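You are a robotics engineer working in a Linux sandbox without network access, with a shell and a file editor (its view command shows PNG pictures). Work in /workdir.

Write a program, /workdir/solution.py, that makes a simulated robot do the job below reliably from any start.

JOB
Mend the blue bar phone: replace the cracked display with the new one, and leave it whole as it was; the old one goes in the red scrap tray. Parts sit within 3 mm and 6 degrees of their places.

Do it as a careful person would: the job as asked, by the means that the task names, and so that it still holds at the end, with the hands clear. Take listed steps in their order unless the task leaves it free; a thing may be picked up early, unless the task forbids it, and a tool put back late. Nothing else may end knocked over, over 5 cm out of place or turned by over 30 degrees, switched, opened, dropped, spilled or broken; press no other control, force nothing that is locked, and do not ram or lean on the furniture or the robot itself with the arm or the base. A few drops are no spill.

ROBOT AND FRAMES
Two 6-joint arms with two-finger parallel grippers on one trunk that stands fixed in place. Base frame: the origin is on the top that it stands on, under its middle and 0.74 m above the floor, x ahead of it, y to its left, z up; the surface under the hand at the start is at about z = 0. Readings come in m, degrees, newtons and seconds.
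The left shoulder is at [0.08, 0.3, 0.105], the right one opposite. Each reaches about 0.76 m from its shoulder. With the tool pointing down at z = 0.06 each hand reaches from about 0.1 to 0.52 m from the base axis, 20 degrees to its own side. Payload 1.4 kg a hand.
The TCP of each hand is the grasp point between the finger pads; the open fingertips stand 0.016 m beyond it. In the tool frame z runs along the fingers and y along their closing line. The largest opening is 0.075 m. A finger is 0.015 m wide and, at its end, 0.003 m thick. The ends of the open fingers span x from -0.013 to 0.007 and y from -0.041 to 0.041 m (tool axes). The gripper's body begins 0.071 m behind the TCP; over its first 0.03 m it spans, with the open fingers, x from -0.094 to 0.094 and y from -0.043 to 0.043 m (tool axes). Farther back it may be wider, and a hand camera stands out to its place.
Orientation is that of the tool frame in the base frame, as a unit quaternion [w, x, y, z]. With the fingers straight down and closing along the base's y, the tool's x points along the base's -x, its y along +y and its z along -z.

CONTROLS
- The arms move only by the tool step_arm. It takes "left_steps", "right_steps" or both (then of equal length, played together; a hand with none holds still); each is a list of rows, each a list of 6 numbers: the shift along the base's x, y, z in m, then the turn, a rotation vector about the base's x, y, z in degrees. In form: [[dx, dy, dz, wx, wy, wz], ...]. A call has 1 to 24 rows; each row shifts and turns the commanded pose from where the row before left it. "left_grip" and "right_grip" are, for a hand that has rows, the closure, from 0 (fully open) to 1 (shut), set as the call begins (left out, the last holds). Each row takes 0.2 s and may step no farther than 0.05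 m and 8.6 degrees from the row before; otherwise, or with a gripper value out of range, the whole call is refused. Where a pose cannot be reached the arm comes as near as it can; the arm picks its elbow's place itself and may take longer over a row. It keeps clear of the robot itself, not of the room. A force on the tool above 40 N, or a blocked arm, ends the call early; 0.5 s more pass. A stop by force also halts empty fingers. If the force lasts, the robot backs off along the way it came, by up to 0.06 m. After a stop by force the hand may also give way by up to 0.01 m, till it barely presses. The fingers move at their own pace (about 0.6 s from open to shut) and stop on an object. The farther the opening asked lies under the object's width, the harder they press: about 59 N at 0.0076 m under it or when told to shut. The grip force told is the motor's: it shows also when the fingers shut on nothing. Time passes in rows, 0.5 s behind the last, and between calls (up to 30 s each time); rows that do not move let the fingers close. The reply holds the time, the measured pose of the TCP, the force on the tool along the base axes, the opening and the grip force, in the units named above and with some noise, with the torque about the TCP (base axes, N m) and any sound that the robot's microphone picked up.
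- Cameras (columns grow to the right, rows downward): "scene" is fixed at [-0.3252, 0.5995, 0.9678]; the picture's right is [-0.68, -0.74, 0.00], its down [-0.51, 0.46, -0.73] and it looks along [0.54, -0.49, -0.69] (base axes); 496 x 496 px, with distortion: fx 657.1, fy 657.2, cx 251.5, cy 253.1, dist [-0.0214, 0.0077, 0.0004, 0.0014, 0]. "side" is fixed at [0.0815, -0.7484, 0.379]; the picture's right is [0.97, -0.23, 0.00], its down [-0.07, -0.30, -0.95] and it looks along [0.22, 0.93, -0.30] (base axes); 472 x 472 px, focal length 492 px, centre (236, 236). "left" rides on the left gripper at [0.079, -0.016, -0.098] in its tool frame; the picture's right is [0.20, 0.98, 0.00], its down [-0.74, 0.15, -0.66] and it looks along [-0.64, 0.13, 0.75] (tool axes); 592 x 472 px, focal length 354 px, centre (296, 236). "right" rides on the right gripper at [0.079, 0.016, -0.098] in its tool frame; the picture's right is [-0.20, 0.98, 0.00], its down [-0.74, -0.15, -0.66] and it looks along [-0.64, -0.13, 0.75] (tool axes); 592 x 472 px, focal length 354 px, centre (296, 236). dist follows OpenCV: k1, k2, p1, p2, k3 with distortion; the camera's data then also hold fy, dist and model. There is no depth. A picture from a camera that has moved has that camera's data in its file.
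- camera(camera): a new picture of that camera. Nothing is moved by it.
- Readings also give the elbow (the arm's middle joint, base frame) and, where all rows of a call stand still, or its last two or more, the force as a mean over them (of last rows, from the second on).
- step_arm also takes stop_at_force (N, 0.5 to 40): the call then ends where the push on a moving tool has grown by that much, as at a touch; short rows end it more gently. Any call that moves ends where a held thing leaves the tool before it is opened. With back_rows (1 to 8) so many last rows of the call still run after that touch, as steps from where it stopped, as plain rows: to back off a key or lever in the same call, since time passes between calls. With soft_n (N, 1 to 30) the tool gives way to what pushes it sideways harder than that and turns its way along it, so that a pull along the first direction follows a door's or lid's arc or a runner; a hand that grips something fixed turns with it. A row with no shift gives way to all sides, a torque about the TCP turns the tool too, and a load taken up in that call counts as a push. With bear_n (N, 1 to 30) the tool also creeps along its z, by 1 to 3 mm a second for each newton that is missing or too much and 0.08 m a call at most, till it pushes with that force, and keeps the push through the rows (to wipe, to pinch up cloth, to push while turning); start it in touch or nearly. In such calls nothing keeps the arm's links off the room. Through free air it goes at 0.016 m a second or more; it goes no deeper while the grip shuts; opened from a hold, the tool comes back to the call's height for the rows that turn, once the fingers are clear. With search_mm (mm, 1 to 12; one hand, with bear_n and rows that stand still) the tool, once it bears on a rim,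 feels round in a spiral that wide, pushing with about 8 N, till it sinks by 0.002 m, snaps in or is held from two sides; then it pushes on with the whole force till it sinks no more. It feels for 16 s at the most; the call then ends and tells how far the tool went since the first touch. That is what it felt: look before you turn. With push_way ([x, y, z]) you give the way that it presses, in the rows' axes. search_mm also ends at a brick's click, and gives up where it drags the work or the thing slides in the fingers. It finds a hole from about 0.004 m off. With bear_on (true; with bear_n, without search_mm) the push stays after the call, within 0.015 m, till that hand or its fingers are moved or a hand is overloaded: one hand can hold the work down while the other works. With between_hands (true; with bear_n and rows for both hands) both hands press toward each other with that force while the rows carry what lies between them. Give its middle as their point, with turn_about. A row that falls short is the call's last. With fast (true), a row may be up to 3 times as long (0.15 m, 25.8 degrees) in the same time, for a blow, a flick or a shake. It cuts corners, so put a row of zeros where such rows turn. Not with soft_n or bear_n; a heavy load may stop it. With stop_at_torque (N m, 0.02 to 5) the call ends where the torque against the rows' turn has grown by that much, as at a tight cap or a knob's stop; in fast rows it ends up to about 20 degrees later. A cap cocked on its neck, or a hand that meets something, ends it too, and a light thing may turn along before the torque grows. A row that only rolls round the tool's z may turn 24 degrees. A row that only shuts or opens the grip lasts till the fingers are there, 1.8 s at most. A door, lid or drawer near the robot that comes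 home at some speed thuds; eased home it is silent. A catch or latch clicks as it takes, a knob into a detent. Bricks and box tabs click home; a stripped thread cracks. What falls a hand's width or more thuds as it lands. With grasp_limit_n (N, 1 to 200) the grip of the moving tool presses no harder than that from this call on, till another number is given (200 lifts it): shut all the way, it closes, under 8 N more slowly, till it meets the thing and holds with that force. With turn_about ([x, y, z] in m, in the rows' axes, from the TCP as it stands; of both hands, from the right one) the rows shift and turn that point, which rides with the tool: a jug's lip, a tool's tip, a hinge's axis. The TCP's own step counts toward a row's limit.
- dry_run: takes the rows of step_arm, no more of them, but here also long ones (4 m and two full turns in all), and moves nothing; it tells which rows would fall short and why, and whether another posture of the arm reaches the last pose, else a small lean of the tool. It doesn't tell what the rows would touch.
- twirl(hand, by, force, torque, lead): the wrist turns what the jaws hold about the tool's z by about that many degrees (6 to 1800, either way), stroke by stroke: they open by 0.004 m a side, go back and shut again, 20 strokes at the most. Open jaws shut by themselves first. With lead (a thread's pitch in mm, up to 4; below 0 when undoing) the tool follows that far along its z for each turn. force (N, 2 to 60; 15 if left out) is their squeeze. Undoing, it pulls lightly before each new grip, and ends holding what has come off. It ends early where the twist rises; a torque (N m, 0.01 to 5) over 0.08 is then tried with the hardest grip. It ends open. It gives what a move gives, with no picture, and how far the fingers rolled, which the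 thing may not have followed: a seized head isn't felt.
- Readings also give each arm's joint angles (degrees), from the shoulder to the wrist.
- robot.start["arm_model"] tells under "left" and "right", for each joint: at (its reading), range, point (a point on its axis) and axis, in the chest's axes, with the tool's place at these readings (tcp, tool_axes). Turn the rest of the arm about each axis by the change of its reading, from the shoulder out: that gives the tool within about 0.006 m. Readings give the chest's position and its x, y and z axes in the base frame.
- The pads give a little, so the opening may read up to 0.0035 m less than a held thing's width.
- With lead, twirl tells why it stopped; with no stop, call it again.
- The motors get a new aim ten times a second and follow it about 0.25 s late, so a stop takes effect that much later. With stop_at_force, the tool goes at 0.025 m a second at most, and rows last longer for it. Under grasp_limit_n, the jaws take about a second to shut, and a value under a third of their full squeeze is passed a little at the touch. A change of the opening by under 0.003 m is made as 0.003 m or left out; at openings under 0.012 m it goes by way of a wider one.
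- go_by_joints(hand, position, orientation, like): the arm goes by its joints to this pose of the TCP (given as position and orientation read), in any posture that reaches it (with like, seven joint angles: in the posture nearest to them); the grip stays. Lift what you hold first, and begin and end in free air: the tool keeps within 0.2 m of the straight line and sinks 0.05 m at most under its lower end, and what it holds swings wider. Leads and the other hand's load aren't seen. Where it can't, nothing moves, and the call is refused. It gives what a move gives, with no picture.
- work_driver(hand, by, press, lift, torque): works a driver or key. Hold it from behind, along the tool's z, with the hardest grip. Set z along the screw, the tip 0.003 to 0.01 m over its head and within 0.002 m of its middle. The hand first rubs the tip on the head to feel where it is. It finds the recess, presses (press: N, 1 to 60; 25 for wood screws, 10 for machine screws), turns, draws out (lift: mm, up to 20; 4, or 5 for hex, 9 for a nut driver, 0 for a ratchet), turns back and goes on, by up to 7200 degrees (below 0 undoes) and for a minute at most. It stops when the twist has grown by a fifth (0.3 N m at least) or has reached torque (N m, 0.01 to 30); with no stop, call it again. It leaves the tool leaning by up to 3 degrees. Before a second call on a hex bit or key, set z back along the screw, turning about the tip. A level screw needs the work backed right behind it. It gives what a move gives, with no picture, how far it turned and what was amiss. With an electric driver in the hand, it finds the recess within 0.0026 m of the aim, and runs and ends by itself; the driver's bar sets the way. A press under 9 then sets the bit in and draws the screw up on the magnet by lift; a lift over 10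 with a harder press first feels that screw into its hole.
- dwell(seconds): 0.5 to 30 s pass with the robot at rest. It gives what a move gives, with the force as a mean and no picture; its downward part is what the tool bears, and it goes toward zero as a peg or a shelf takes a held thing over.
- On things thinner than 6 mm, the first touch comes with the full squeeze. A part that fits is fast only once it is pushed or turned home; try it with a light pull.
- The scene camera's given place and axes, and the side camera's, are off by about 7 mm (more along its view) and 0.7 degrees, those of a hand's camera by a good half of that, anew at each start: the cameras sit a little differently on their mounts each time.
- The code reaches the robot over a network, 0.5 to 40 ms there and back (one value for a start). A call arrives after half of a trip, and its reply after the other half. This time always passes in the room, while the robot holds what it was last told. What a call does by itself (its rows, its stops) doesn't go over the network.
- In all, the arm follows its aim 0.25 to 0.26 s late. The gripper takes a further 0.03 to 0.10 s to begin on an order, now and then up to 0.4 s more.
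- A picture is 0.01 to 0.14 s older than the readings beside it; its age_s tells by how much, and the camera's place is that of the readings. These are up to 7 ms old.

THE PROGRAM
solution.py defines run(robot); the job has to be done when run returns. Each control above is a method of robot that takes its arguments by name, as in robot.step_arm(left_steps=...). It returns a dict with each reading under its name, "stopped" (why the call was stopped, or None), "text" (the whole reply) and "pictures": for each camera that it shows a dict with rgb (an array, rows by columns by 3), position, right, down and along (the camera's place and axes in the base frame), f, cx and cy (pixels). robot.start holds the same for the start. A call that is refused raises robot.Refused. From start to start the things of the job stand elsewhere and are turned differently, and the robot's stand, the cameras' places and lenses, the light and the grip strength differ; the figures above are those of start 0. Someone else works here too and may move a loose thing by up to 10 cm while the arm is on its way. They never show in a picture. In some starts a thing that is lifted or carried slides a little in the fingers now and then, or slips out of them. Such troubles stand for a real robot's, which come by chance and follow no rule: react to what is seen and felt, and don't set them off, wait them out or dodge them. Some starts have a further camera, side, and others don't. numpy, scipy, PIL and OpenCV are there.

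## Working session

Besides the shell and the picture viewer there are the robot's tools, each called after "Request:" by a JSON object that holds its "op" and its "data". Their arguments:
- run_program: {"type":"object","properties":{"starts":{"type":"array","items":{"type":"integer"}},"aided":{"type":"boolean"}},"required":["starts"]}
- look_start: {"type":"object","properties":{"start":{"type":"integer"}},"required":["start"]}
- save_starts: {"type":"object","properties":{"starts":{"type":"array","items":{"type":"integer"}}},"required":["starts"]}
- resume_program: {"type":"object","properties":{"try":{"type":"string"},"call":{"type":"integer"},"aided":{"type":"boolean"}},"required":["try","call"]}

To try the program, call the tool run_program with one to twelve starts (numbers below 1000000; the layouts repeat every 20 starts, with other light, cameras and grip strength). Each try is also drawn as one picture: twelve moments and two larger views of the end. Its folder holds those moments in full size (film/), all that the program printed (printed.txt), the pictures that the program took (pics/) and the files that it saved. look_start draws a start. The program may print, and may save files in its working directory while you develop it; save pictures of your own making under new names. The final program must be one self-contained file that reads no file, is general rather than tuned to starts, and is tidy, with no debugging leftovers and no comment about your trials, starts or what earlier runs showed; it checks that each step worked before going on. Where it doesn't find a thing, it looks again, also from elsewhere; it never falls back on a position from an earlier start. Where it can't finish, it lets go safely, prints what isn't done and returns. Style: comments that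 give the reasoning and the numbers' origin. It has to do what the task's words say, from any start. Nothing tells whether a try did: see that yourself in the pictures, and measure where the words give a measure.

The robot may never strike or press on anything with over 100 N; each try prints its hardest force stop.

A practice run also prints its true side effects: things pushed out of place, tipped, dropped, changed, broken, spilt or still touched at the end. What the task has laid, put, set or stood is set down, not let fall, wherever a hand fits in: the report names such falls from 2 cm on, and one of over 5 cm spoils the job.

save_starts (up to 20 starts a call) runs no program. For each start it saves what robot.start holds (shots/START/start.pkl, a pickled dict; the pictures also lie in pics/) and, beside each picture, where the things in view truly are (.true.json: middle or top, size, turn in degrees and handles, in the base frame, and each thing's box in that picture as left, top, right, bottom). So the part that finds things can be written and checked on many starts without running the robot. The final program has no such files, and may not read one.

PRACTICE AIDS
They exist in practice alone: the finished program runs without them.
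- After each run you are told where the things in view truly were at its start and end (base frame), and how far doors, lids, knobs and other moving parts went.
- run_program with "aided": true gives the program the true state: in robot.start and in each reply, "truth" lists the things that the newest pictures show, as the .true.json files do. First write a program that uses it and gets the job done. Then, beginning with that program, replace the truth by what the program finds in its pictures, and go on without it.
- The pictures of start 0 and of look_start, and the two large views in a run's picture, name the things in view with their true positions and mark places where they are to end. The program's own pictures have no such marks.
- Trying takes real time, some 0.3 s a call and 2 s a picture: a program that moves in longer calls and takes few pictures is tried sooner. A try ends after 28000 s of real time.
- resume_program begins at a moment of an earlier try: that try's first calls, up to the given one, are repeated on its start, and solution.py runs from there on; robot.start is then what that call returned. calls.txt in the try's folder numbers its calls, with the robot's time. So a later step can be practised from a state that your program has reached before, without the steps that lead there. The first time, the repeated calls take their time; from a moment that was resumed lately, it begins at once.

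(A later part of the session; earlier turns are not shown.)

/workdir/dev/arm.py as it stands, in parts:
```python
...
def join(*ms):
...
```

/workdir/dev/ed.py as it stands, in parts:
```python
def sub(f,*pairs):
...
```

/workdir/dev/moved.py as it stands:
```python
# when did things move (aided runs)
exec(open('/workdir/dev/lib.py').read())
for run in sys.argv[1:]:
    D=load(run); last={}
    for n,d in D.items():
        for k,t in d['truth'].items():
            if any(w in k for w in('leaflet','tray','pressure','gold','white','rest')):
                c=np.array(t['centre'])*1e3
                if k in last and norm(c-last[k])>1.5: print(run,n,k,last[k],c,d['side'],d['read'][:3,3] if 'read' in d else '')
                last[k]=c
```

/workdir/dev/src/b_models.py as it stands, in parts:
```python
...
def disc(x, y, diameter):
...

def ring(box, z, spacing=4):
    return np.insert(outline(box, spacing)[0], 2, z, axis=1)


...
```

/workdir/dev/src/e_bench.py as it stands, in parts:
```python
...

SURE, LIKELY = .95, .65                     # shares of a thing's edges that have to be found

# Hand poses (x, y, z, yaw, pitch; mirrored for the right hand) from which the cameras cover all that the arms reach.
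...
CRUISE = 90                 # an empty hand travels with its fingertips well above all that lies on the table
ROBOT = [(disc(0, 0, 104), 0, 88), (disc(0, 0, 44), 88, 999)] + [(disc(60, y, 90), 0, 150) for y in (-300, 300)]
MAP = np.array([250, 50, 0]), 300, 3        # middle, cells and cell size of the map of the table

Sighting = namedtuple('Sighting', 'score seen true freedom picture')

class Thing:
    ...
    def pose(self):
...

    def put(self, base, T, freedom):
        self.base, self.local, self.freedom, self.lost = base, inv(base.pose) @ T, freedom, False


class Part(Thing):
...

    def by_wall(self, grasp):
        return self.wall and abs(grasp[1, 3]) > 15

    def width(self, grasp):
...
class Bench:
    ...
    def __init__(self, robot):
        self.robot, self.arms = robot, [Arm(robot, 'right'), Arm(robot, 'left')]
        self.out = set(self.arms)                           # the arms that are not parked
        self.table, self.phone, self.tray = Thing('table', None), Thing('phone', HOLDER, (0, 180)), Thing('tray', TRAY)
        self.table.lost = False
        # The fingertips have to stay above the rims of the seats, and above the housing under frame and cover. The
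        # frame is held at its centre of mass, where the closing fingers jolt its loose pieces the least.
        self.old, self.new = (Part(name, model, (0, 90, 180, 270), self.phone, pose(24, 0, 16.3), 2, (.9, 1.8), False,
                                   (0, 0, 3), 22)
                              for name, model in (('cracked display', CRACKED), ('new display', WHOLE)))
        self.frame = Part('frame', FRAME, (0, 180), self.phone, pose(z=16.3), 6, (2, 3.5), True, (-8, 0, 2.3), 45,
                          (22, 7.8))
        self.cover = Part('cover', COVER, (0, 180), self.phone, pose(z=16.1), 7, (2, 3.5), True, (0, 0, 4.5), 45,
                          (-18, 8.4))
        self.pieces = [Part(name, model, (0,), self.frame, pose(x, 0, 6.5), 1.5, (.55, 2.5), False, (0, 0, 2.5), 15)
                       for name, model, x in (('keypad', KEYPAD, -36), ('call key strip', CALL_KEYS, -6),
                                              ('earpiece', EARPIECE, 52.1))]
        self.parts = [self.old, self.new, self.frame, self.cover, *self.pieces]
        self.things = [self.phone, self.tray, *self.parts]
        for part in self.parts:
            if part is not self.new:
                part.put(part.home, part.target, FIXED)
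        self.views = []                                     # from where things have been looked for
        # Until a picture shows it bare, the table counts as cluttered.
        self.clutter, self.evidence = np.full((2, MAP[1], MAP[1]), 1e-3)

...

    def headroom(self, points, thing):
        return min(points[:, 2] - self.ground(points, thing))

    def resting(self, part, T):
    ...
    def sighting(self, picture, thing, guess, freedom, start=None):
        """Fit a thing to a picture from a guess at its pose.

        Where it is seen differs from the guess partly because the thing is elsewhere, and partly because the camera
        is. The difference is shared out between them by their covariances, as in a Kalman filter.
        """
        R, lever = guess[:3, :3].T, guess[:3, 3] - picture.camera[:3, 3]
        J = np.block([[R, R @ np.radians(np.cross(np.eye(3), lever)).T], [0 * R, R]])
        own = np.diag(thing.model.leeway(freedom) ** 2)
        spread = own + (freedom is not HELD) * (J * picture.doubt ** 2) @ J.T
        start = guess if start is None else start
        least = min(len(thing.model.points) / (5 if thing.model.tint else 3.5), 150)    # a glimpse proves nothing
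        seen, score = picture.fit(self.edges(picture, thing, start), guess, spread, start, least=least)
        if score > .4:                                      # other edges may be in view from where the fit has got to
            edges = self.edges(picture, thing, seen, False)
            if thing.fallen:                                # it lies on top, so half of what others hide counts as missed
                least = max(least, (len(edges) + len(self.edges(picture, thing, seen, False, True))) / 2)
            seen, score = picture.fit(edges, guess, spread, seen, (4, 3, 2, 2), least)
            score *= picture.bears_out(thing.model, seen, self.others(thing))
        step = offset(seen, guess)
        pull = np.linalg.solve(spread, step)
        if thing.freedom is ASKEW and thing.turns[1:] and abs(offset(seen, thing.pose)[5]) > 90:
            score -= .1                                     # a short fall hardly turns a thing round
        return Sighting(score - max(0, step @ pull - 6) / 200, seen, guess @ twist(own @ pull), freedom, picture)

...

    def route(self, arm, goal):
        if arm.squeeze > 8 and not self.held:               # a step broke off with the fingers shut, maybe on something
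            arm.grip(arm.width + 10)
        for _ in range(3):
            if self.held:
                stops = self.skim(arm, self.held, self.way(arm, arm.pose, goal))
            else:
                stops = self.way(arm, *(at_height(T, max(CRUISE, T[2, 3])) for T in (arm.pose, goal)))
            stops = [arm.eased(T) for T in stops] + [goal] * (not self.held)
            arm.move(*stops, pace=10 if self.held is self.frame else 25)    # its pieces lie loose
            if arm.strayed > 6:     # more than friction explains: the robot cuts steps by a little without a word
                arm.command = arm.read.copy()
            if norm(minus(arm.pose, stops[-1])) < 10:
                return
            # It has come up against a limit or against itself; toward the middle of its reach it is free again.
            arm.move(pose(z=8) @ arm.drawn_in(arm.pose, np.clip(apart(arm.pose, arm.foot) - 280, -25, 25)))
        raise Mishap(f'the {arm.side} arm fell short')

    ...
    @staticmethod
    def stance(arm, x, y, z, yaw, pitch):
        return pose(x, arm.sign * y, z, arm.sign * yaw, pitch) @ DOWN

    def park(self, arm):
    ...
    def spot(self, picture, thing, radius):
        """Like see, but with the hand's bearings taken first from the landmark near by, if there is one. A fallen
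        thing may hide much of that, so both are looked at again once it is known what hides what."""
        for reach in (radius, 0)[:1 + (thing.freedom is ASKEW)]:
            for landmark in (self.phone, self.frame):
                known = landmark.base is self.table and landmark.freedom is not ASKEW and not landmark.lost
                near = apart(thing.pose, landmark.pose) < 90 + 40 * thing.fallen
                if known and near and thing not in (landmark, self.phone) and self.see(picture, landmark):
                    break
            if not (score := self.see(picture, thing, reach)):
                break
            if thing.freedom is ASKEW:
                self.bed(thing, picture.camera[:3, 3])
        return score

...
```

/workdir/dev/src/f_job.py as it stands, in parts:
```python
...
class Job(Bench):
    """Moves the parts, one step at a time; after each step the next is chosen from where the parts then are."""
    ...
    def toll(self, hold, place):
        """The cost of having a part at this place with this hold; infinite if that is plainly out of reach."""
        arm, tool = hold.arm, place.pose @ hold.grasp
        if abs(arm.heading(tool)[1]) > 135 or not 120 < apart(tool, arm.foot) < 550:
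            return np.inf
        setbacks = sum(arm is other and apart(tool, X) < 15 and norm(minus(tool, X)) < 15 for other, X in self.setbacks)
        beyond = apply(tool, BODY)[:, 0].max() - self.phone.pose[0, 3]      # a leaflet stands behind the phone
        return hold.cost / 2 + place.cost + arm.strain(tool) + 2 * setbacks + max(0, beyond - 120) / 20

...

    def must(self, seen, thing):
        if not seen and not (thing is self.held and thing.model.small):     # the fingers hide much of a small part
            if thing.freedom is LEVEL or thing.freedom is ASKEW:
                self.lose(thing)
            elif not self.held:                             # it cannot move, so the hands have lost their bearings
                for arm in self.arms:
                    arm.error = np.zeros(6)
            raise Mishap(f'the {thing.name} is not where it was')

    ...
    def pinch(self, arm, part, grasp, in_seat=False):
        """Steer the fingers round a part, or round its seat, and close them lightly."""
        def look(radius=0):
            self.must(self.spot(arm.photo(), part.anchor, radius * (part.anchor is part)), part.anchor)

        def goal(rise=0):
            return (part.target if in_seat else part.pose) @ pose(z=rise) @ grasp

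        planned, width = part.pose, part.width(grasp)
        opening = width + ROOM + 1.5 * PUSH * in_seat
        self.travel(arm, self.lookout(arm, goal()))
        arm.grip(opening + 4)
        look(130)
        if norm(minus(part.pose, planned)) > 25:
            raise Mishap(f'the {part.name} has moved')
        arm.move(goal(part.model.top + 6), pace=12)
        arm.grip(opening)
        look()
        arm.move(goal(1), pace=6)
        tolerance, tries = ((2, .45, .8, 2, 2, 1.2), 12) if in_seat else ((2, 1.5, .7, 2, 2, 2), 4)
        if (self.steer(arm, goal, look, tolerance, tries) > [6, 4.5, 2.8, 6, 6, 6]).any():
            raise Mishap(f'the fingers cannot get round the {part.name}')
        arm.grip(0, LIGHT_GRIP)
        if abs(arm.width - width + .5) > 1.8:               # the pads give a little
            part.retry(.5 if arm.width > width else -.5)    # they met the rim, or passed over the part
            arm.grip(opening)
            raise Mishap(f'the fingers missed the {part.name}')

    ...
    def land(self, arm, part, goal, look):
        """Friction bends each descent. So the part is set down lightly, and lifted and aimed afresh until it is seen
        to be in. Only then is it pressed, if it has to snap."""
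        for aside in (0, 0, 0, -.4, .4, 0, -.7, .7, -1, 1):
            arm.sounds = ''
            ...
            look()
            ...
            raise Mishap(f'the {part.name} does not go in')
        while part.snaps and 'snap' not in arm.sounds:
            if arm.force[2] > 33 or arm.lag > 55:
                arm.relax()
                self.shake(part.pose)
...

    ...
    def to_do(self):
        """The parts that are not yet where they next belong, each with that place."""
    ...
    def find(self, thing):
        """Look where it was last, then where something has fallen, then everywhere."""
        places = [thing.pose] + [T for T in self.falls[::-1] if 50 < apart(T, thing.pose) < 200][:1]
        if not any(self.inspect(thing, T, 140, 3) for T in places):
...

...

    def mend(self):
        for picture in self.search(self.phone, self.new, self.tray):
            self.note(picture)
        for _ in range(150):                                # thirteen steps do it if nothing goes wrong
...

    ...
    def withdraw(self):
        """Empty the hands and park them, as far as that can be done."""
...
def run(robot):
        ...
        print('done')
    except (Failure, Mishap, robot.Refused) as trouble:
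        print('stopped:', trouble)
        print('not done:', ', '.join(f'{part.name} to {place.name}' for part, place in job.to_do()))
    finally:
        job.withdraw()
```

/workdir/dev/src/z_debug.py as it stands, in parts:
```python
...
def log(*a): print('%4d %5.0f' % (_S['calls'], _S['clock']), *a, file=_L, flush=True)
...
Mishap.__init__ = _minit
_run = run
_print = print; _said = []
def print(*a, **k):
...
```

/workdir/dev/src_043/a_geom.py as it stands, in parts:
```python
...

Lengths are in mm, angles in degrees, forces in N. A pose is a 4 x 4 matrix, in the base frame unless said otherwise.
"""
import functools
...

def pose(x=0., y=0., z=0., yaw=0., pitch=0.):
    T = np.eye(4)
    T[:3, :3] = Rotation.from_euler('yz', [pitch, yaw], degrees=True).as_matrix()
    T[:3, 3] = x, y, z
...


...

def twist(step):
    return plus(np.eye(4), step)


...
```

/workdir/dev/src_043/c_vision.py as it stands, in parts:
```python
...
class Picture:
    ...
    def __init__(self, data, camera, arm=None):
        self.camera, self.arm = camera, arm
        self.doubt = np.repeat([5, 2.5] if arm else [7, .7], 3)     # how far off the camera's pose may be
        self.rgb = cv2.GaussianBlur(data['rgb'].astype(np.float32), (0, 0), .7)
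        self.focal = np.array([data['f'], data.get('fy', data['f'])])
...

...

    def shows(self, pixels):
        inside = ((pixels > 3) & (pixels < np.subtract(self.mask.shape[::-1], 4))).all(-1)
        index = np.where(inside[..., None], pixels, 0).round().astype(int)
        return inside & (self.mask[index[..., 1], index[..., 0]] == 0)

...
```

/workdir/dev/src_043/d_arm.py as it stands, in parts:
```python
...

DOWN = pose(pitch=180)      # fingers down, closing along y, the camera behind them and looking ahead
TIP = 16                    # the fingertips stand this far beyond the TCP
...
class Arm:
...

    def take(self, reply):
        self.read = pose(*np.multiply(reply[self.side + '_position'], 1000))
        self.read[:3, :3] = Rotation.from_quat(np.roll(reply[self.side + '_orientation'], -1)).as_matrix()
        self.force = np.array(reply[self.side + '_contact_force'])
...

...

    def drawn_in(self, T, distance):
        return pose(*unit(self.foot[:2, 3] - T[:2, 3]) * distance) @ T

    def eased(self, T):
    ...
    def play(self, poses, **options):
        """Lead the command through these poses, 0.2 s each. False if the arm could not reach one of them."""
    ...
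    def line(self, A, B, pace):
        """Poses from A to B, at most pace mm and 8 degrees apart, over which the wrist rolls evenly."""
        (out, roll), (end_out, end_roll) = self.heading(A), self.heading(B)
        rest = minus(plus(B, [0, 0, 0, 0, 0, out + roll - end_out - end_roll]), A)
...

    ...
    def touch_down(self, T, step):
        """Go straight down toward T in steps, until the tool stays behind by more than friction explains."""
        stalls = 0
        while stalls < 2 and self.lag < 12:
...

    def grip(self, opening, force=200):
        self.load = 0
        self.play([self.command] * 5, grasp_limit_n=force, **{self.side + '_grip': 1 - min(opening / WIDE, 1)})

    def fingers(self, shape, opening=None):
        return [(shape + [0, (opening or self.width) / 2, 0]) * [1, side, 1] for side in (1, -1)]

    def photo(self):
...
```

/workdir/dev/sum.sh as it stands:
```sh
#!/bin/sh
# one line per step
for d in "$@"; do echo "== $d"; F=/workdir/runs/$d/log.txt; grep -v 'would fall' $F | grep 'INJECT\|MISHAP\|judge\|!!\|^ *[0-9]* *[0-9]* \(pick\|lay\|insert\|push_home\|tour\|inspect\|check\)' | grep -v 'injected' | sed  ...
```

Request:
{"op": "run_program", "data": {"starts": [82,83,88,89,96,97], "aided": true}}

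```text
start 82: the program ran to its end; ended at 712 s after 532 calls; force stops 0; side effects: none; picture: runs/045_start82/film.png
truly, at the start (base frame, m): new display middle [0.46, -0.168, 0.003], turned -133.0 degrees; call key strip middle [0.3, -0.13, 0.026], turned -90.0 degrees; number keypad middle [0.27, -0.13, 0.026], turned -90.0 degrees; rear housing middle [0.306, -0.13, 0.014], turned -90.0 degrees; steel inner frame middle [0.306, -0.13, 0.02], turned -90.0 degrees; blue front cover middle [0.306, -0.13, 0.023], turned -90.0 degrees; cracked display middle [0.33, -0.13, 0.019], turned -90.0 degrees; scrap tray top [0.221, 0.041, 0.004], turned 144.0 degrees; bar phone leaflet middle [0.561, 0.095, 0.133], turned -92.0 degrees; red pressure plate middle [0.401, -0.57, 0.017], turned 0.0 degrees; screen press leaflet middle [0.569, -0.545, 0.133], turned -90.0 degrees; gold phone body middle [0.246, -0.53, 0.004], turned -90.0 degrees; red scrap tray middle [0.221, 0.041, 0.01], turned 144.0 degrees; new white screen middle [0.246, -0.62, 0.015], turned -90.0 degrees; screen rest middle [0.246, -0.62, 0.007], turned -90.0 degrees
truly, at the end (base frame, m): new display middle [0.33, -0.13, 0.019], turned -91.0 degrees; earpiece middle [0.358, -0.13, 0.025], turned -89.0 degrees; call key strip middle [0.3, -0.13, 0.026], turned -90.0 degrees; number keypad middle [0.27, -0.13, 0.026], turned -90.0 degrees; rear housing middle [0.306, -0.13, 0.014], turned -90.0 degrees; steel inner frame middle [0.306, -0.13, 0.02], turned -90.0 degrees; blue front cover middle [0.306, -0.13, 0.023], turned -90.0 degrees; cracked display middle [0.221, 0.044, 0.007], turned -36.0 degrees; scrap tray top [0.221, 0.042, 0.004], turned 144.0 degrees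; gold phone body middle [0.246, -0.53, 0.004], turned -90.0 degrees; new white screen middle [0.246, -0.62, 0.015], turned -90.0 degrees; screen rest middle [0.246, -0.62, 0.007], turned -90.0 degrees; red pressure plate middle [0.401, -0.57, 0.017], turned 0.0 degrees; red scrap tray middle [0.221, 0.042, 0.01], turned 144.0 degrees; screen press leaflet middle [0.569, -0.545, 0.133], turned -90.0 degrees
again: the right arm: injected: the held thing left the tool
again: the fingers missed the cracked display
done
calls 532 pics 105 clock 712 cpu 83 real 1053

start 83: the program ran to its end; ended at 1066 s after 784 calls; force stops 0; side effects: none; picture: runs/045_start83/film.png
truly, at the start (base frame, m): new display middle [0.35, -0.199, 0.003], turned 95.0 degrees; call key strip middle [0.35, -0.08, 0.026], turned -90.0 degrees; number keypad middle [0.32, -0.08, 0.026], turned -90.0 degrees; rear housing middle [0.356, -0.08, 0.014], turned -90.0 degrees; steel inner frame middle [0.356, -0.08, 0.02], turned -90.0 degrees; blue front cover middle [0.356, -0.08, 0.023], turned -90.0 degrees; cracked display middle [0.38, -0.08, 0.019], turned -90.0 degrees; scrap tray top [0.231, 0.332, 0.004], turned -65.0 degrees; red scrap tray middle [0.231, 0.332, 0.01], turned -65.0 degrees; gold phone body middle [0.296, -0.48, 0.004], turned -90.0 degrees; red pressure plate middle [0.451, -0.52, 0.017], turned 0.0 degrees; bar phone leaflet middle [0.581, 0.095, 0.133], turned -89.0 degrees; screen press leaflet middle [0.619, -0.495, 0.133], turned -90.0 degrees
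truly, at the end (base frame, m): new display middle [0.38, -0.08, 0.019], turned -90.0 degrees; earpiece middle [0.408, -0.079, 0.025], turned -90.0 degrees; call key strip middle [0.35, -0.079, 0.026], turned -90.0 degrees; number keypad middle [0.32, -0.08, 0.026], turned -90.0 degrees; rear housing middle [0.356, -0.08, 0.014], turned -90.0 degrees; steel inner frame middle [0.356, -0.08, 0.02], turned -90.0 degrees; blue front cover middle [0.356, -0.08, 0.023], turned -90.0 degrees; cracked display middle [0.231, 0.333, 0.007], turned 25.0 degrees; scrap tray top [0.231, 0.332, 0.004], turned -65.0 degrees; red scrap tray middle [0.231, 0.332, 0.01], turned -65.0 degrees; gold phone body middle [0.296, -0.48, 0.004], turned -90.0 degrees; new white screen middle [0.296, -0.57, 0.015], turned -90.0 degrees; screen rest middle [0.296, -0.57, 0.007], turned -90.0 degrees; red pressure plate middle [0.451, -0.52, 0.017], turned 0.0 degrees; screen press leaflet middle [0.619, -0.495, 0.133], turned -90.0 degrees
again: the right arm: injected: the held thing left the tool
again: the fingers missed the cracked display
again: the tray has moved
again: the right arm: stopped in row 13 (right hand): the held thing left the
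again: the fingers cannot get round the frame
done
calls 784 pics 133 clock 1066 cpu 97 real 1550

start 88: the program ran to its end; ended at 731 s after 601 calls; force stops 0; side effects: none; picture: runs/045_start88/film.png
truly, at the start (base frame, m): new display middle [0.119, -0.04, 0.003], turned 45.0 degrees; call key strip middle [0.35, -0.13, 0.026], turned -90.0 degrees; number keypad middle [0.32, -0.13, 0.026], turned -90.0 degrees; rear housing middle [0.356, -0.13, 0.014], turned -90.0 degrees; steel inner frame middle [0.356, -0.13, 0.02], turned -90.0 degrees; blue front cover middle [0.356, -0.13, 0.023], turned -90.0 degrees; cracked display middle [0.38, -0.13, 0.019], turned -90.0 degrees; scrap tray top [0.294, 0.152, 0.004], turned 103.0 degrees; red scrap tray middle [0.294, 0.152, 0.01], turned 103.0 degrees; gold phone body middle [0.296, -0.53, 0.004], turned -90.0 degrees; red pressure plate middle [0.451, -0.57, 0.017], turned 0.0 degrees; bar phone leaflet middle [0.565, -0.038, 0.133], turned -98.0 degrees; screen press leaflet middle [0.619, -0.545, 0.133], turned -90.0 degrees; new white screen middle [0.296, -0.62, 0.015], turned -90.0 degrees; screen rest middle [0.296, -0.62, 0.007], turned -90.0 degrees
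truly, at the end (base frame, m): new display middle [0.38, -0.13, 0.019], turned -90.0 degrees; earpiece middle [0.408, -0.131, 0.025], turned -92.0 degrees; call key strip middle [0.35, -0.13, 0.026], turned -90.0 degrees; number keypad middle [0.321, -0.13, 0.026], turned -90.0 degrees; rear housing middle [0.356, -0.13, 0.014], turned -90.0 degrees; steel inner frame middle [0.356, -0.13, 0.02], turned -90.0 degrees; blue front cover middle [0.356, -0.13, 0.023], turned -90.0 degrees; cracked display middle [0.296, 0.154, 0.007], turned -137.0 degrees; scrap tray top [0.295, 0.153, 0.004], turned 103.0 degrees; gold phone body middle [0.296, -0.53, 0.004], turned -90.0 degrees; new white screen middle [0.296, -0.62, 0.015], turned -90.0 degrees; screen rest middle [0.296, -0.62, 0.007], turned -90.0 degrees; red scrap tray middle [0.295, 0.153, 0.01], turned 103.0 degrees; red pressure plate middle [0.451, -0.57, 0.017], turned 0.0 degrees; screen press leaflet middle [0.619, -0.545, 0.133], turned -90.0 degrees
again: the right arm: injected: the held thing left the tool
again: the fingers cannot get round the frame
done
calls 601 pics 102 clock 731 cpu 69 real 1064

start 89: the program ran to its end; ended at 792 s after 575 calls; force stops 0; side effects: none; picture: runs/045_start89/film.png
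truly, at the start (base frame, m): new display middle [0.339, -0.029, 0.003], turned 176.0 degrees; call key strip middle [0.25, -0.13, 0.026], turned -90.0 degrees; number keypad middle [0.22, -0.13, 0.026], turned -90.0 degrees; rear housing middle [0.256, -0.13, 0.014], turned -90.0 degrees; steel inner frame middle [0.256, -0.13, 0.02], turned -90.0 degrees; blue front cover middle [0.256, -0.13, 0.023], turned -90.0 degrees; cracked display middle [0.28, -0.13, 0.019], turned -90.0 degrees; scrap tray top [0.244, 0.258, 0.004], turned -72.0 degrees; red scrap tray middle [0.244, 0.258, 0.01], turned -72.0 degrees; screen press leaflet middle [0.519, -0.545, 0.133], turned -90.0 degrees; red pressure plate middle [0.351, -0.57, 0.017], turned 0.0 degrees; bar phone leaflet middle [0.52, 0.015, 0.133], turned -90.0 degrees; gold phone body middle [0.196, -0.53, 0.004], turned -90.0 degrees
truly, at the end (base frame, m): new display middle [0.28, -0.13, 0.019], turned -90.0 degrees; call key strip middle [0.25, -0.13, 0.026], turned -90.0 degrees; number keypad middle [0.221, -0.13, 0.026], turned -89.0 degrees; rear housing middle [0.256, -0.13, 0.014], turned -90.0 degrees; steel inner frame middle [0.256, -0.13, 0.02], turned -90.0 degrees; blue front cover middle [0.256, -0.13, 0.022], turned -89.0 degrees; cracked display middle [0.246, 0.259, 0.007], turned -12.0 degrees; scrap tray top [0.244, 0.258, 0.004], turned -72.0 degrees; red scrap tray middle [0.244, 0.258, 0.01], turned -72.0 degrees; gold phone body middle [0.196, -0.53, 0.004], turned -90.0 degrees; new white screen middle [0.196, -0.62, 0.015], turned -90.0 degrees; screen rest middle [0.196, -0.62, 0.007], turned -90.0 degrees; red pressure plate middle [0.351, -0.57, 0.017], turned 0.0 degrees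; screen press leaflet middle [0.519, -0.545, 0.133], turned -90.0 degrees
again: the right arm: injected: the held thing left the tool
again: the fingers missed the cracked display
again: the left arm: injected: the held thing left the tool
done
calls 575 pics 113 clock 792 cpu 103 real 1179

start 96: the program ran to its end; ended at 794 s after 533 calls; force stops 0; side effects: none; picture: runs/045_start96/film.png
truly, at the start (base frame, m): new display middle [0.111, -0.118, 0.003], turned -17.0 degrees; call key strip middle [0.2, -0.03, 0.026], turned -90.0 degrees; number keypad middle [0.17, -0.03, 0.026], turned -90.0 degrees; rear housing middle [0.206, -0.03, 0.014], turned -90.0 degrees; steel inner frame middle [0.206, -0.03, 0.02], turned -90.0 degrees; blue front cover middle [0.206, -0.03, 0.023], turned -90.0 degrees; cracked display middle [0.23, -0.03, 0.019], turned -90.0 degrees; scrap tray top [0.192, 0.153, 0.004], turned 160.0 degrees; red scrap tray middle [0.192, 0.153, 0.01], turned 160.0 degrees; red pressure plate middle [0.301, -0.47, 0.017], turned 0.0 degrees; screen press leaflet middle [0.469, -0.445, 0.133], turned -90.0 degrees; gold phone body middle [0.146, -0.43, 0.004], turned -90.0 degrees; bar phone leaflet middle [0.415, 0.032, 0.133], turned -81.0 degrees; new white screen middle [0.146, -0.52, 0.015], turned -90.0 degrees; screen rest middle [0.146, -0.52, 0.007], turned -90.0 degrees
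truly, at the end (base frame, m): new display middle [0.23, -0.03, 0.019], turned -90.0 degrees; earpiece middle [0.258, -0.03, 0.025], turned -88.0 degrees; call key strip middle [0.2, -0.03, 0.026], turned -90.0 degrees; number keypad middle [0.171, -0.031, 0.026], turned -90.0 degrees; rear housing middle [0.206, -0.03, 0.014], turned -90.0 degrees; steel inner frame middle [0.206, -0.03, 0.02], turned -90.0 degrees; blue front cover middle [0.206, -0.03, 0.023], turned -90.0 degrees; cracked display middle [0.193, 0.155, 0.007], turned -50.0 degrees; scrap tray top [0.192, 0.153, 0.004], turned 160.0 degrees; gold phone body middle [0.146, -0.43, 0.004], turned -90.0 degrees; new white screen middle [0.146, -0.52, 0.015], turned -90.0 degrees; screen rest middle [0.146, -0.52, 0.007], turned -90.0 degrees; red pressure plate middle [0.301, -0.47, 0.017], turned 0.0 degrees; red scrap tray middle [0.192, 0.153, 0.01], turned 160.0 degrees; screen press leaflet middle [0.469, -0.445, 0.133], turned -90.0 degrees; bar phone leaflet middle [0.415, 0.032, 0.133], turned -81.0 degrees
again: the left arm: injected: the held thing left the tool
again: the right arm: injected: the held thing left the tool
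again: the frame has moved
done
calls 533 pics 95 clock 794 cpu 72 real 1109

start 97: the program ran to its end; ended at 797 s after 628 calls; force stops 0; side effects: none; picture: runs/045_start97/film.png
truly, at the start (base frame, m): new display middle [0.209, 0.382, 0.003], turned -102.0 degrees; earpiece middle [0.408, 0.22, 0.025], turned -90.0 degrees; call key strip middle [0.35, 0.22, 0.026], turned -90.0 degrees; number keypad middle [0.32, 0.22, 0.026], turned -90.0 degrees; rear housing middle [0.356, 0.22, 0.014], turned -90.0 degrees; steel inner frame middle [0.356, 0.22, 0.02], turned -90.0 degrees; blue front cover middle [0.356, 0.22, 0.023], turned -90.0 degrees; cracked display middle [0.38, 0.22, 0.019], turned -90.0 degrees; scrap tray top [0.185, 0.592, 0.004], turned -71.0 degrees; red pressure plate middle [0.451, -0.22, 0.017], turned 0.0 degrees; new white screen middle [0.296, -0.27, 0.015], turned -90.0 degrees; screen rest middle [0.296, -0.27, 0.007], turned -90.0 degrees; gold phone body middle [0.296, -0.18, 0.004], turned -90.0 degrees; bar phone leaflet middle [0.542, 0.478, 0.133], turned -90.0 degrees; screen press leaflet middle [0.619, -0.195, 0.133], turned -90.0 degrees; red scrap tray middle [0.185, 0.592, 0.01], turned -71.0 degrees
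truly, at the end (base frame, m): new display middle [0.38, 0.22, 0.019], turned -90.0 degrees; earpiece middle [0.408, 0.22, 0.025], turned -91.0 degrees; call key strip middle [0.35, 0.22, 0.026], turned -90.0 degrees; number keypad middle [0.321, 0.22, 0.026], turned -90.0 degrees; rear housing middle [0.356, 0.22, 0.014], turned -90.0 degrees; steel inner frame middle [0.356, 0.22, 0.02], turned -90.0 degrees; blue front cover middle [0.356, 0.22, 0.023], turned -90.0 degrees; cracked display middle [0.184, 0.594, 0.007], turned -11.0 degrees; scrap tray top [0.185, 0.592, 0.004], turned -71.0 degrees; new white screen middle [0.296, -0.27, 0.015], turned -90.0 degrees; red scrap tray middle [0.185, 0.592, 0.01], turned -71.0 degrees; gold phone body middle [0.296, -0.18, 0.004], turned -90.0 degrees; red pressure plate middle [0.451, -0.22, 0.017], turned 0.0 degrees; bar phone leaflet middle [0.542, 0.478, 0.133], turned -90.0 degrees
again: the left arm: injected: the held thing left the tool
done
calls 628 pics 118 clock 797 cpu 105 real 1145
```

```bash
cd /workdir/dev; python moved.py 045_start{82,83,88,89,96,97} | cut -c1-110; ./sum.sh 045_start83 045_start89| grep -v 'check\|judge.*frame \[' | cut -c1-115; for s in 82 88 89; do grep -B14 'MISHAP the fingers' ../runs/045_start$s/log.txt | grep 'see \|steer\|grip\|MISHAP' | sed 's/derr \[[^]]*\]//' | cut -c1-140 | tail -6; done
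```

```text
045_start82 53 red scrap tray [221.  41.  10.] [222.  43.  10.] right [210.6  -0.6  75.9]
045_start82 62 bar phone leaflet [561.  95. 133.] [573. 100. 133.] right [ 461.6 -167.    35.9]
045_start82 63 bar phone leaflet [573. 100. 133.] [575. 101. 133.] right [ 459.  -168.6   24. ]
045_start82 64 bar phone leaflet [575. 101. 133.] [577. 102. 133.] right [ 460.1 -166.6   22.1]
== 045_start83
71 INJECT drop at row 7 of 24
73 inspect cover (282 -76 0.0 y9 t0.5) 140.0 3.0
79 pick right cover (-0 0 20.5 y0 t0.0)
95 lay right cover table (250 -205 0.0 y61 t0.0)
114 pick right frame (-8 0 18.3 y0 t0.0)
127 !! None ['heard: pop']
131 lay right frame table (307 38 0.0 y2 t0.0)
161 pick left cracked display (0 3 19.6 y-90 t10.0)
178 MISHAP the fingers missed the cracked display
203 pick right cracked display (-0 -0 19.5 y90 t0.0)
248 lay right cracked display table (151 -55 0.0 y2 t0.0)
249 INJECT drop at row 9 of 21
251 inspect cracked display (214 -74 0.0 y21 t1.0) 140.0 3.0
267 pick left cracked display (0 0 19.5 y-90 t0.0)
293 lay left cracked display tray (241 333 4.0 y113 t0.0)
296 MISHAP the tray has moved
297 lay left cracked display tray (219 346 4.0 y116 t0.0)
313 pick right new display (-0 -0 19.0 y90 t0.0)
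331 insert right new display
423 judge new display phone [0.0 0.0 0.0] tilt 0 z016
425 pick right frame (-8 0 18.3 y0 t0.0)
450 insert right frame
451 INJECT drop at row 20 of 24
453 inspect frame (327 -74 0.0 y4 t0.4) 140.0 3.0
460 pick right frame (-8 0 18.3 y0 t0.0)
478 lay right frame table (304 35 0.0 y6 t0.0)
479 !! stopped in row 13 (right hand): the held thing left the tool; the commanded pose is now the measured one []
479 MISHAP the right arm: stopped in row 13 (right hand): the held thing left the tool; the commanded pose is now t
479 inspect frame (305 -9 0.0 y7 t4.4) 140.0 3.0
489 pick left frame (-8 0 18.3 y0 t0.0)
511 MISHAP the fingers cannot get round the frame
513 pick right frame (-32 0 18.3 y0 t0.0)
554 lay right frame table (301 35 0.0 y7 t0.0)
588 judge strip table [0.7 31.6 -3.0] tilt 15 z0
599 pick left strip (-0 0 18.5 y0 t0.0)
639 insert left strip
677 judge new display phone [0.0 0.0 0.0] tilt 0 z016
679 pick right frame (-8 0 18.3 y0 t0.0)
697 insert right frame
722 !! None ['heard: snap']
727 judge frame phone [0.0 0.0 0.0] tilt 0 z016
729 pick right cover (-0 0 20.5 y0 t0.0)
745 insert right cover
777 !! None ['heard: snap']
782 judge cover phone [0.0 0.0 0.0] tilt 0 z016
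== 045_start89
68 INJECT drop at row 8 of 16
70 inspect cover (214 -84 0.0 y3 t0.5) 140.0 3.0
79 inspect new display (342 -25 0.0 y-95 t0.0) 130.0 2.0
88 inspect cover (222 -75 3.1 y-3 t16.5) 140.0 3.0
93 pick right cover (-28 0 21.1 y0 t10.0)
108 lay right cover table (214 -22 0.0 y-3 t0.0)
123 pick right frame (-8 0 18.3 y0 t0.0)
142 !! None ['heard: pop']
144 lay right frame table (238 -235 0.0 y-1 t0.0)
171 pick left cracked display (-3 0 19.6 y-180 t10.0)
189 MISHAP the fingers missed the cracked display
191 pick left cracked display (0 3 20.1 y-90 t10.0)
211 lay left cracked display tray (252 264 4.0 y78 t0.0)
212 INJECT drop at row 8 of 24
214 inspect cracked display (214 -68 0.0 y-1 t0.5) 140.0 3.0
220 pick left cracked display (0 0 19.5 y-90 t0.0)
236 lay left cracked display tray (252 264 4.0 y78 t0.0)
252 pick right new display (-0 -0 19.0 y90 t0.0)
276 insert right new display
300 judge new display phone [0.0 0.0 0.0] tilt 0 z016
302 pick right frame (-8 0 18.3 y0 t0.0)
321 insert right frame
322 INJECT drop at row 15 of 24
324 inspect frame (240 -159 0.0 y2 t0.4) 140.0 3.0
331 pick right frame (-8 0 18.3 y0 t0.0)
368 lay right frame table (235 -235 0.0 y1 t0.0)
393 judge earpiece table [-0.4 -8.8 -4.0] tilt 5 z006
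395 pick right earpiece (-0 0 18.5 y0 t0.0)
410 insert right earpiece
451 judge new display phone [0.0 0.0 0.0] tilt 0 z016
453 pick right frame (-8 0 18.3 y0 t0.0)
472 insert right frame
493 !! None ['heard: snap']
498 judge frame phone [0.0 0.0 0.0] tilt 0 z016
500 pick right cover (-0 0 20.5 y0 t0.0)
521 insert right cover
568 !! None ['heard: snap']
573 judge cover phone [0.0 0.0 1.0] tilt 0 z016
 228   363    #52 see cracked ok 0.94/0.37/25 (229 24 4.8 y53 t0.5)  true(223 26 4 y53 t0)
 228   363    #52 see cracked ok 0.94/0.38/25 (229 24 5.3 y53 t0.6)  true(223 26 4 y53 t0)
 228   363    steer [0.4 1.0 0.2 0.0 0.2 0.1]
 229   370    grip [0.0 15.0] -> 46.2 at (228 23 24.7 y-37 t0.7)
 230   372    grip [53.9] -> 54.2 at (228 23 24.5 y-37 t0.7)
 230   372 MISHAP the fingers missed the cracked display
 420   562    #76 see phone ok 0.96/0.00/1 (361 -138 0.0 y-2 t0.0)  true(356 -130 8 y0 t0)
 420   562    #76 see frame ok 0.97/0.00/1 (359 -57 0.0 y-2 t0.0)  true(351 -50 0 y0 t0)
 425   565    #77 see phone ok 0.96/0.00/1 (361 -138 0.0 y-2 t0.0)  true(356 -130 8 y0 t0)
 425   565    #77 see frame ok 0.96/0.00/1 (359 -57 0.0 y-2 t0.0)  true(351 -50 0 y0 t0)
 425   565    steer [1.5 0.1 7.0 0.3 0.3 0.0]
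 425   565 MISHAP the fingers cannot get round the frame
 182   336    #43 see phone ok 0.87/0.49/25 (254 -131 0.0 y-1 t0.0)  true(256 -130 8 y0 t0)
 187   340    #44 see phone ok 0.87/0.49/25 (254 -131 0.0 y-1 t0.0)  true(256 -130 8 y0 t0)
 187   340    steer [0.4 0.8 0.4 0.4 0.1 0.1]
 188   343    grip [0.0 15.0] -> 43.2 at (276 -132 34.9 y179 t9.9)
 189   345    grip [49.6] -> 49.1 at (276 -132 35.0 y179 t9.9)
 189   345 MISHAP the fingers missed the cracked display
```

```bash
cd /workdir/dev; cat build.sh; awk 'length>120{print FILENAME":"FNR": "length": "$0}' src/[a-f]_*.py; python -m pyflakes --version 2>&1 | head -1; python -m pycodestyle --version 2>&1 | head -1; grep -n 'cover has moved' -B8 ../runs/044_start62/log.txt ../runs/044_start78/log.txt | grep 'see \|pick' | sed 's/derr \[[^]]*\]//' | cut -c25-170
```

```text
#!/bin/sh
cd /workdir/dev/src
cat a_geom.py b_models.py c_vision.py d_arm.py e_bench.py f_job.py > /workdir/solution.py
[ "$1" = debug ] && cat z_debug.py >> /workdir/solution.py
python3 -m py_compile /workdir/solution.py && wc -l /workdir/solution.py
src/e_bench.py:193: 122:             if thing.fallen:                                # it lies on top, so half of what others hide counts as missed
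src/f_job.py:83: 121:         for arm, turn, lean, (x, y, z) in itertools.product(self.arms, range(0, 360, 90), (0, -10, 10, -20, 20), shifts):
python3.13: No module named pyflakes
python3.13: No module named pycodestyle
txt-293- 268   321 pick  right cover (-0 0 20.5 y0 t0.0)
txt-296- 272   329    #57 see cover ok 0.78/0.52/33 (416 48 0.0 y62 t0.0)  true(409 46 0 y62 t0)
txt-367- 314   449 pick  right cover (-0 0 20.5 y0 t0.0)
txt-370- 317   455    #63 see cover ok 1.00/0.15/2 (154 59 0.0 y29 t0.0)  true(154 57 0 y30 t0)
```

```bash
cd /workdir/dev; cp -r src src_045; python - <<'E'
exec(open('/workdir/dev/ed.py').read())
sub('a_geom.py','''def pose(x=0., y=0., z=0., yaw=0., pitch=0.):
''','''def pose(x=0., y=0., z=0., yaw=0., pitch=0.):
    """The pose at this point, pitched about y and then turned about z."""
''','''def twist(step):
''','''def twist(step):
    """A step as a pose: T @ twist(step) takes it along T's own axes."""
''','''Lengths are in mm, angles in degrees, forces in N. A pose is a 4 x 4 matrix, in the base frame unless said otherwise.
''','''Any part may slip from the fingers, and someone may move a loose thing. So there is no fixed script: the program
keeps track of what lies on what, and after each step it chooses the next one from that.

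Lengths are in mm, angles in degrees, forces in N. A pose is a 4 x 4 matrix, in the base frame unless said otherwise.
''')
sub('b_models.py','''def ring(box, z, spacing=4):
''','''def ring(box, z, spacing=4):
    """Points along the outline of a box."""
''')
sub('c_vision.py','''        self.doubt = np.repeat([5, 2.5] if arm else [7, .7], 3)     # how far off the camera's pose may be
''','''        self.doubt = np.repeat([5, 2.5] if arm else [7, .7], 3)     # error of the camera's pose, by the robot's data
''','''    def shows(self, pixels):
''','''    def shows(self, pixels):
        """Which pixels lie within the picture and off the gripper."""
''')
sub('d_arm.py','''DOWN = pose(pitch=180)      # fingers down''','''# The sizes of the gripper are from the robot's data; the finger's outline was triangulated like those of the parts.
DOWN = pose(pitch=180)      # fingers down''','''    def drawn_in(self, T, distance):
''','''    def drawn_in(self, T, distance):
        """This pose, shifted toward the arm's foot."""
''','''        """Poses from A to B, at most pace mm and 8 degrees apart, over which the wrist rolls evenly."""
''','''        """Poses from A to B, at most pace mm and 8 degrees apart (a row may turn 8.6); the wrist rolls evenly."""
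''','''        """Go straight down toward T in steps, until the tool stays behind by more than friction explains."""
''','''        """Go straight down toward T in steps, until the tool stays behind by more than friction explains. The force
        readings are too rough for this; a lag of 12 mm means about 8 N."""
''','''    def grip(self, opening, force=200):
''','''    def grip(self, opening, force=200):
        """Open or shut the fingers, which takes them a second. A force of 200 means no limit."""
''','''    def fingers(self, shape, opening=None):
''','''    def fingers(self, shape, opening=None):
        """These points of a finger, for both fingers, in the tool frame."""
''','''    def take(self, reply):
''','''    def take(self, reply):
        """Keep the readings of a reply."""
''')
sub('e_bench.py','''            if thing.fallen:                                # it lies on top, so half of what others hide counts as missed
''','''            if thing.fallen:                                # it should lie on top: hidden edges count half as missed
''','''SURE, LIKELY = .95, .65                     # shares of a thing's edges that have to be found
''','''SURE, LIKELY = .95, .65     # shares of its edges that are found: a plain view gives 0.9 to 1, chance up to about 0.6
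''','''ROBOT = [(disc(0, 0, 104)''','''# The foot of the trunk, the trunk and the feet of the arms, as measured in the pictures.
ROBOT = [(disc(0, 0, 104)''','''Sighting = namedtuple(''','''# seen: the pose at which a thing appears in the picture; true: where it is, allowing for the camera's error.
Sighting = namedtuple(''','''    def put(self, base, T, freedom):
''','''    def put(self, base, T, freedom):
        """Note that it is at T and rides on base."""
''','''    def by_wall(self, grasp):
''','''    def by_wall(self, grasp):
        """Whether this grasp is one by the side wall."""
''','''    def headroom(self, points, thing):
''','''    def headroom(self, points, thing):
        """How far these points can come down before one of them touches."""
''','''        # frame is held at its centre of mass, where the closing fingers jolt its loose pieces the least.
''','''        # frame is held at its centre of mass, where the closing fingers jolt its loose pieces the least. Frame and
        # cover need three times the grip of the 15 N that it may take to pull them off.
''','''    def route(self, arm, goal):
''','''    def route(self, arm, goal):
        """Go there, and make sure that the arm has arrived."""
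''','''    def stance(arm, x, y, z, yaw, pitch):
''','''    def stance(arm, x, y, z, yaw, pitch):
        """A tool pose that is given for the left hand, for either hand."""
''','''        """Like see, but with the hand's bearings taken first from the landmark near by, if there is one. A fallen
        thing may hide much of that, so both are looked at again once it is known what hides what."""
''','''        """Like see, but with the hand's bearings taken first from a landmark that is near enough to be in the picture.
        A fallen thing may hide much of that, so both are looked at again once it is known what hides what."""
''','''        return Sighting(score - max(0, step @ pull - 6) / 200,''','''        # A step that is larger than six degrees of freedom lead one to expect makes the match less credible.
        return Sighting(score - max(0, step @ pull - 6) / 200,''')
sub('f_job.py','''        for arm, turn, lean, (x, y, z) in itertools.product(self.arms, range(0, 360, 90), (0, -10, 10, -20, 20), shifts):
''','''        turns, leans = range(0, 360, 90), (0, -10, 10, -20, 20)
        for arm, turn, lean, (x, y, z) in itertools.product(self.arms, turns, leans, shifts):
''','''        """The cost of having a part at this place with this hold; infinite if that is plainly out of reach."""
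''','''        """The cost of having a part at this place with this hold; infinite if that is plainly out of reach.

        Costs only rank the choices. One unit is a lean of 10 degrees, a wrist rolled by 90, or a way of 150 mm.
        """
''','''    def must(self, seen, thing):
''','''    def must(self, seen, thing):
        """Break off the step if a thing has not been seen."""
''','''        tolerance, tries = ((2, .45, .8, 2, 2, 1.2), 12) if in_seat else ((2, 1.5, .7, 2, 2, 2), 4)
''','''        # Along and about the tool's axes. Closing fingers centre a part, but a seat has only half a millimetre of play.
        tolerance, tries = ((2, .45, .8, 2, 2, 1.2), 12) if in_seat else ((2, 1.5, .7, 2, 2, 2), 4)
''','''        while part.snaps and 'snap' not in arm.sounds:
            if arm.force[2] > 33 or arm.lag > 55:
''','''        while part.snaps and 'snap' not in arm.sounds:
            if arm.force[2] > 33 or arm.lag > 55:           # it takes about 15 N, and the robot stops at 40 N
''','''        """Look where it was last, then where something has fallen, then everywhere."""
''','''        """Look where it was last (it may have been moved by 100 mm), where something has fallen, then everywhere."""
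''','''    def mend(self):
''','''    def mend(self):
        """Find the things, then take one step after another until nothing is left to do."""
''','''    except (Failure, Mishap, robot.Refused) as trouble:
        print('stopped:', trouble)
        print('not done:', ', '.join(f'{part.name} to {place.name}' for part, place in job.to_do()))
    finally:
        job.withdraw()



''','''    except Exception as trouble:                            # whatever it is, the hands still have to let go safely
        print(f'stopped by {type(trouble).__name__}:', trouble)
        print('not done:', ', '.join(f'{part.name} to {place.name}' for part, place in job.to_do()))
    job.withdraw()
''')
E
tail -c 300 src/f_job.py | cat -A | tail -5; head -c 100 src/z_debug.py | cat -A | head -4; awk 'length>120{print FILENAME":"FNR": "length": "$0}' src/[a-f]_*.py; ./build.sh; grep -n -B3 -A1 '^# -----' ../solution.py | cut -c1-80 | head -40
```

```text
        print('not done:', ', '.join(f'{part.name} to {place.name}' for part, place in job.to_do()))$
    finally:$
        job.withdraw()$
$
$
$
$
# ---- debug layer (never part of the final file)$
import pickle, time, traceback$
src/f_job.py:83: 121:         for arm, turn, lean, (x, y, z) in itertools.product(self.arms, range(0, 360, 90), (0, -10, 10, -20, 20), shifts):
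1576 /workdir/solution.py
34-    """The job cannot be finished."""
35-
36-
37:# ---------------------------------------------------------------- geometry
38-
--
127-    return both[:, :2] + radius * both[:, 2:] + [x, y], both[:, 2:]
128-
129-
130:# ---------------------------------------------------------------- what the 
131-
--
267-             is_red)
268-
269-
270:# ---------------------------------------------------------------- pictures
271-
--
409-        return [plus(T, [*points[i, j] - middle, 0, 0, turns[i, j]]) for i, 
410-
411-
412:# ---------------------------------------------------------------- the arms
413-
--
623-                picture.camera = picture.camera @ correction
624-
625-
626:# ---------------------------------------------------------------- where the
627-
--
1096-        raise Failure('could not make out the ' + ' or the '.join(missing))
1097-
1098-
1099:# ---------------------------------------------------------------- the job
1100-Traceback (most recent call last):
  File "<stdin>", line 73, in <module>
  File "<string>", line 4, in sub
AssertionError: (0, "    except (Failure, Mishap, robot.Refused) as trouble:\n        print('stopped:', trouble)\n        print('not done:', ', '.join(f'{part.name} to {place.name}' for part, place in job.to_do()))\n    finally:\n        job.withdraw()\n\n\n\n")
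```

```bash
cd /workdir/dev; python - <<'E'
exec(open('/workdir/dev/ed.py').read())
sub('f_job.py','''        for arm, turn, lean, (x, y, z) in itertools.product(self.arms, range(0, 360, 90), (0, -10, 10, -20, 20), shifts):
''','''        turns, leans = range(0, 360, 90), (0, -10, 10, -20, 20)
        for arm, turn, lean, (x, y, z) in itertools.product(self.arms, turns, leans, shifts):
''','''        """The cost of having a part at this place with this hold; infinite if that is plainly out of reach."""
''','''        """The cost of having a part at this place with this hold; infinite if that is plainly out of reach.

        Costs only rank the choices. One unit is a lean of 10 degrees, a wrist rolled by 90, or a way of 150 mm.
        """
''','''    def must(self, seen, thing):
''','''    def must(self, seen, thing):
        """Break off the step if a thing has not been seen."""
''','''        tolerance, tries = ((2, .45, .8, 2, 2, 1.2), 12) if in_seat else ((2, 1.5, .7, 2, 2, 2), 4)
''','''        # Along and about the tool's axes. Closing fingers centre a part, but a seat has only half a millimetre of play.
        tolerance, tries = ((2, .45, .8, 2, 2, 1.2), 12) if in_seat else ((2, 1.5, .7, 2, 2, 2), 4)
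''','''        while part.snaps and 'snap' not in arm.sounds:
            if arm.force[2] > 33 or arm.lag > 55:
''','''        while part.snaps and 'snap' not in arm.sounds:
            if arm.force[2] > 33 or arm.lag > 55:           # it takes about 15 N, and the robot stops at 40 N
''','''        """Look where it was last, then where something has fallen, then everywhere."""
''','''        """Look where it was last (it may have been moved by 100 mm), where something has fallen, then everywhere."""
''','''    def mend(self):
''','''    def mend(self):
        """Find the things, then take one step after another until nothing is left to do."""
''','''    except (Failure, Mishap, robot.Refused) as trouble:
        print('stopped:', trouble)
        print('not done:', ', '.join(f'{part.name} to {place.name}' for part, place in job.to_do()))
    finally:
        job.withdraw()


''','''    except Exception as trouble:                            # whatever it is, the hands still have to let go safely
        print(f'stopped by {type(trouble).__name__}:', trouble)
        print('not done:', ', '.join(f'{part.name} to {place.name}' for part, place in job.to_do()))
    job.withdraw()
''')
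sub('z_debug.py','''_run = run
''','''_me = Job.mend
def _mend(s):
    try: _me(s)
    except Exception: log(traceback.format_exc()); raise
Job.mend = _mend
_run = run
''')
E
sed -i "s/^_DROP = .*/_DROP = []/" src/z_debug.py; awk 'length>120{print FILENAME":"FNR": "length": "$0}' src/[a-f]_*.py; ./build.sh debug
```

```text
1742 /workdir/solution.py
```

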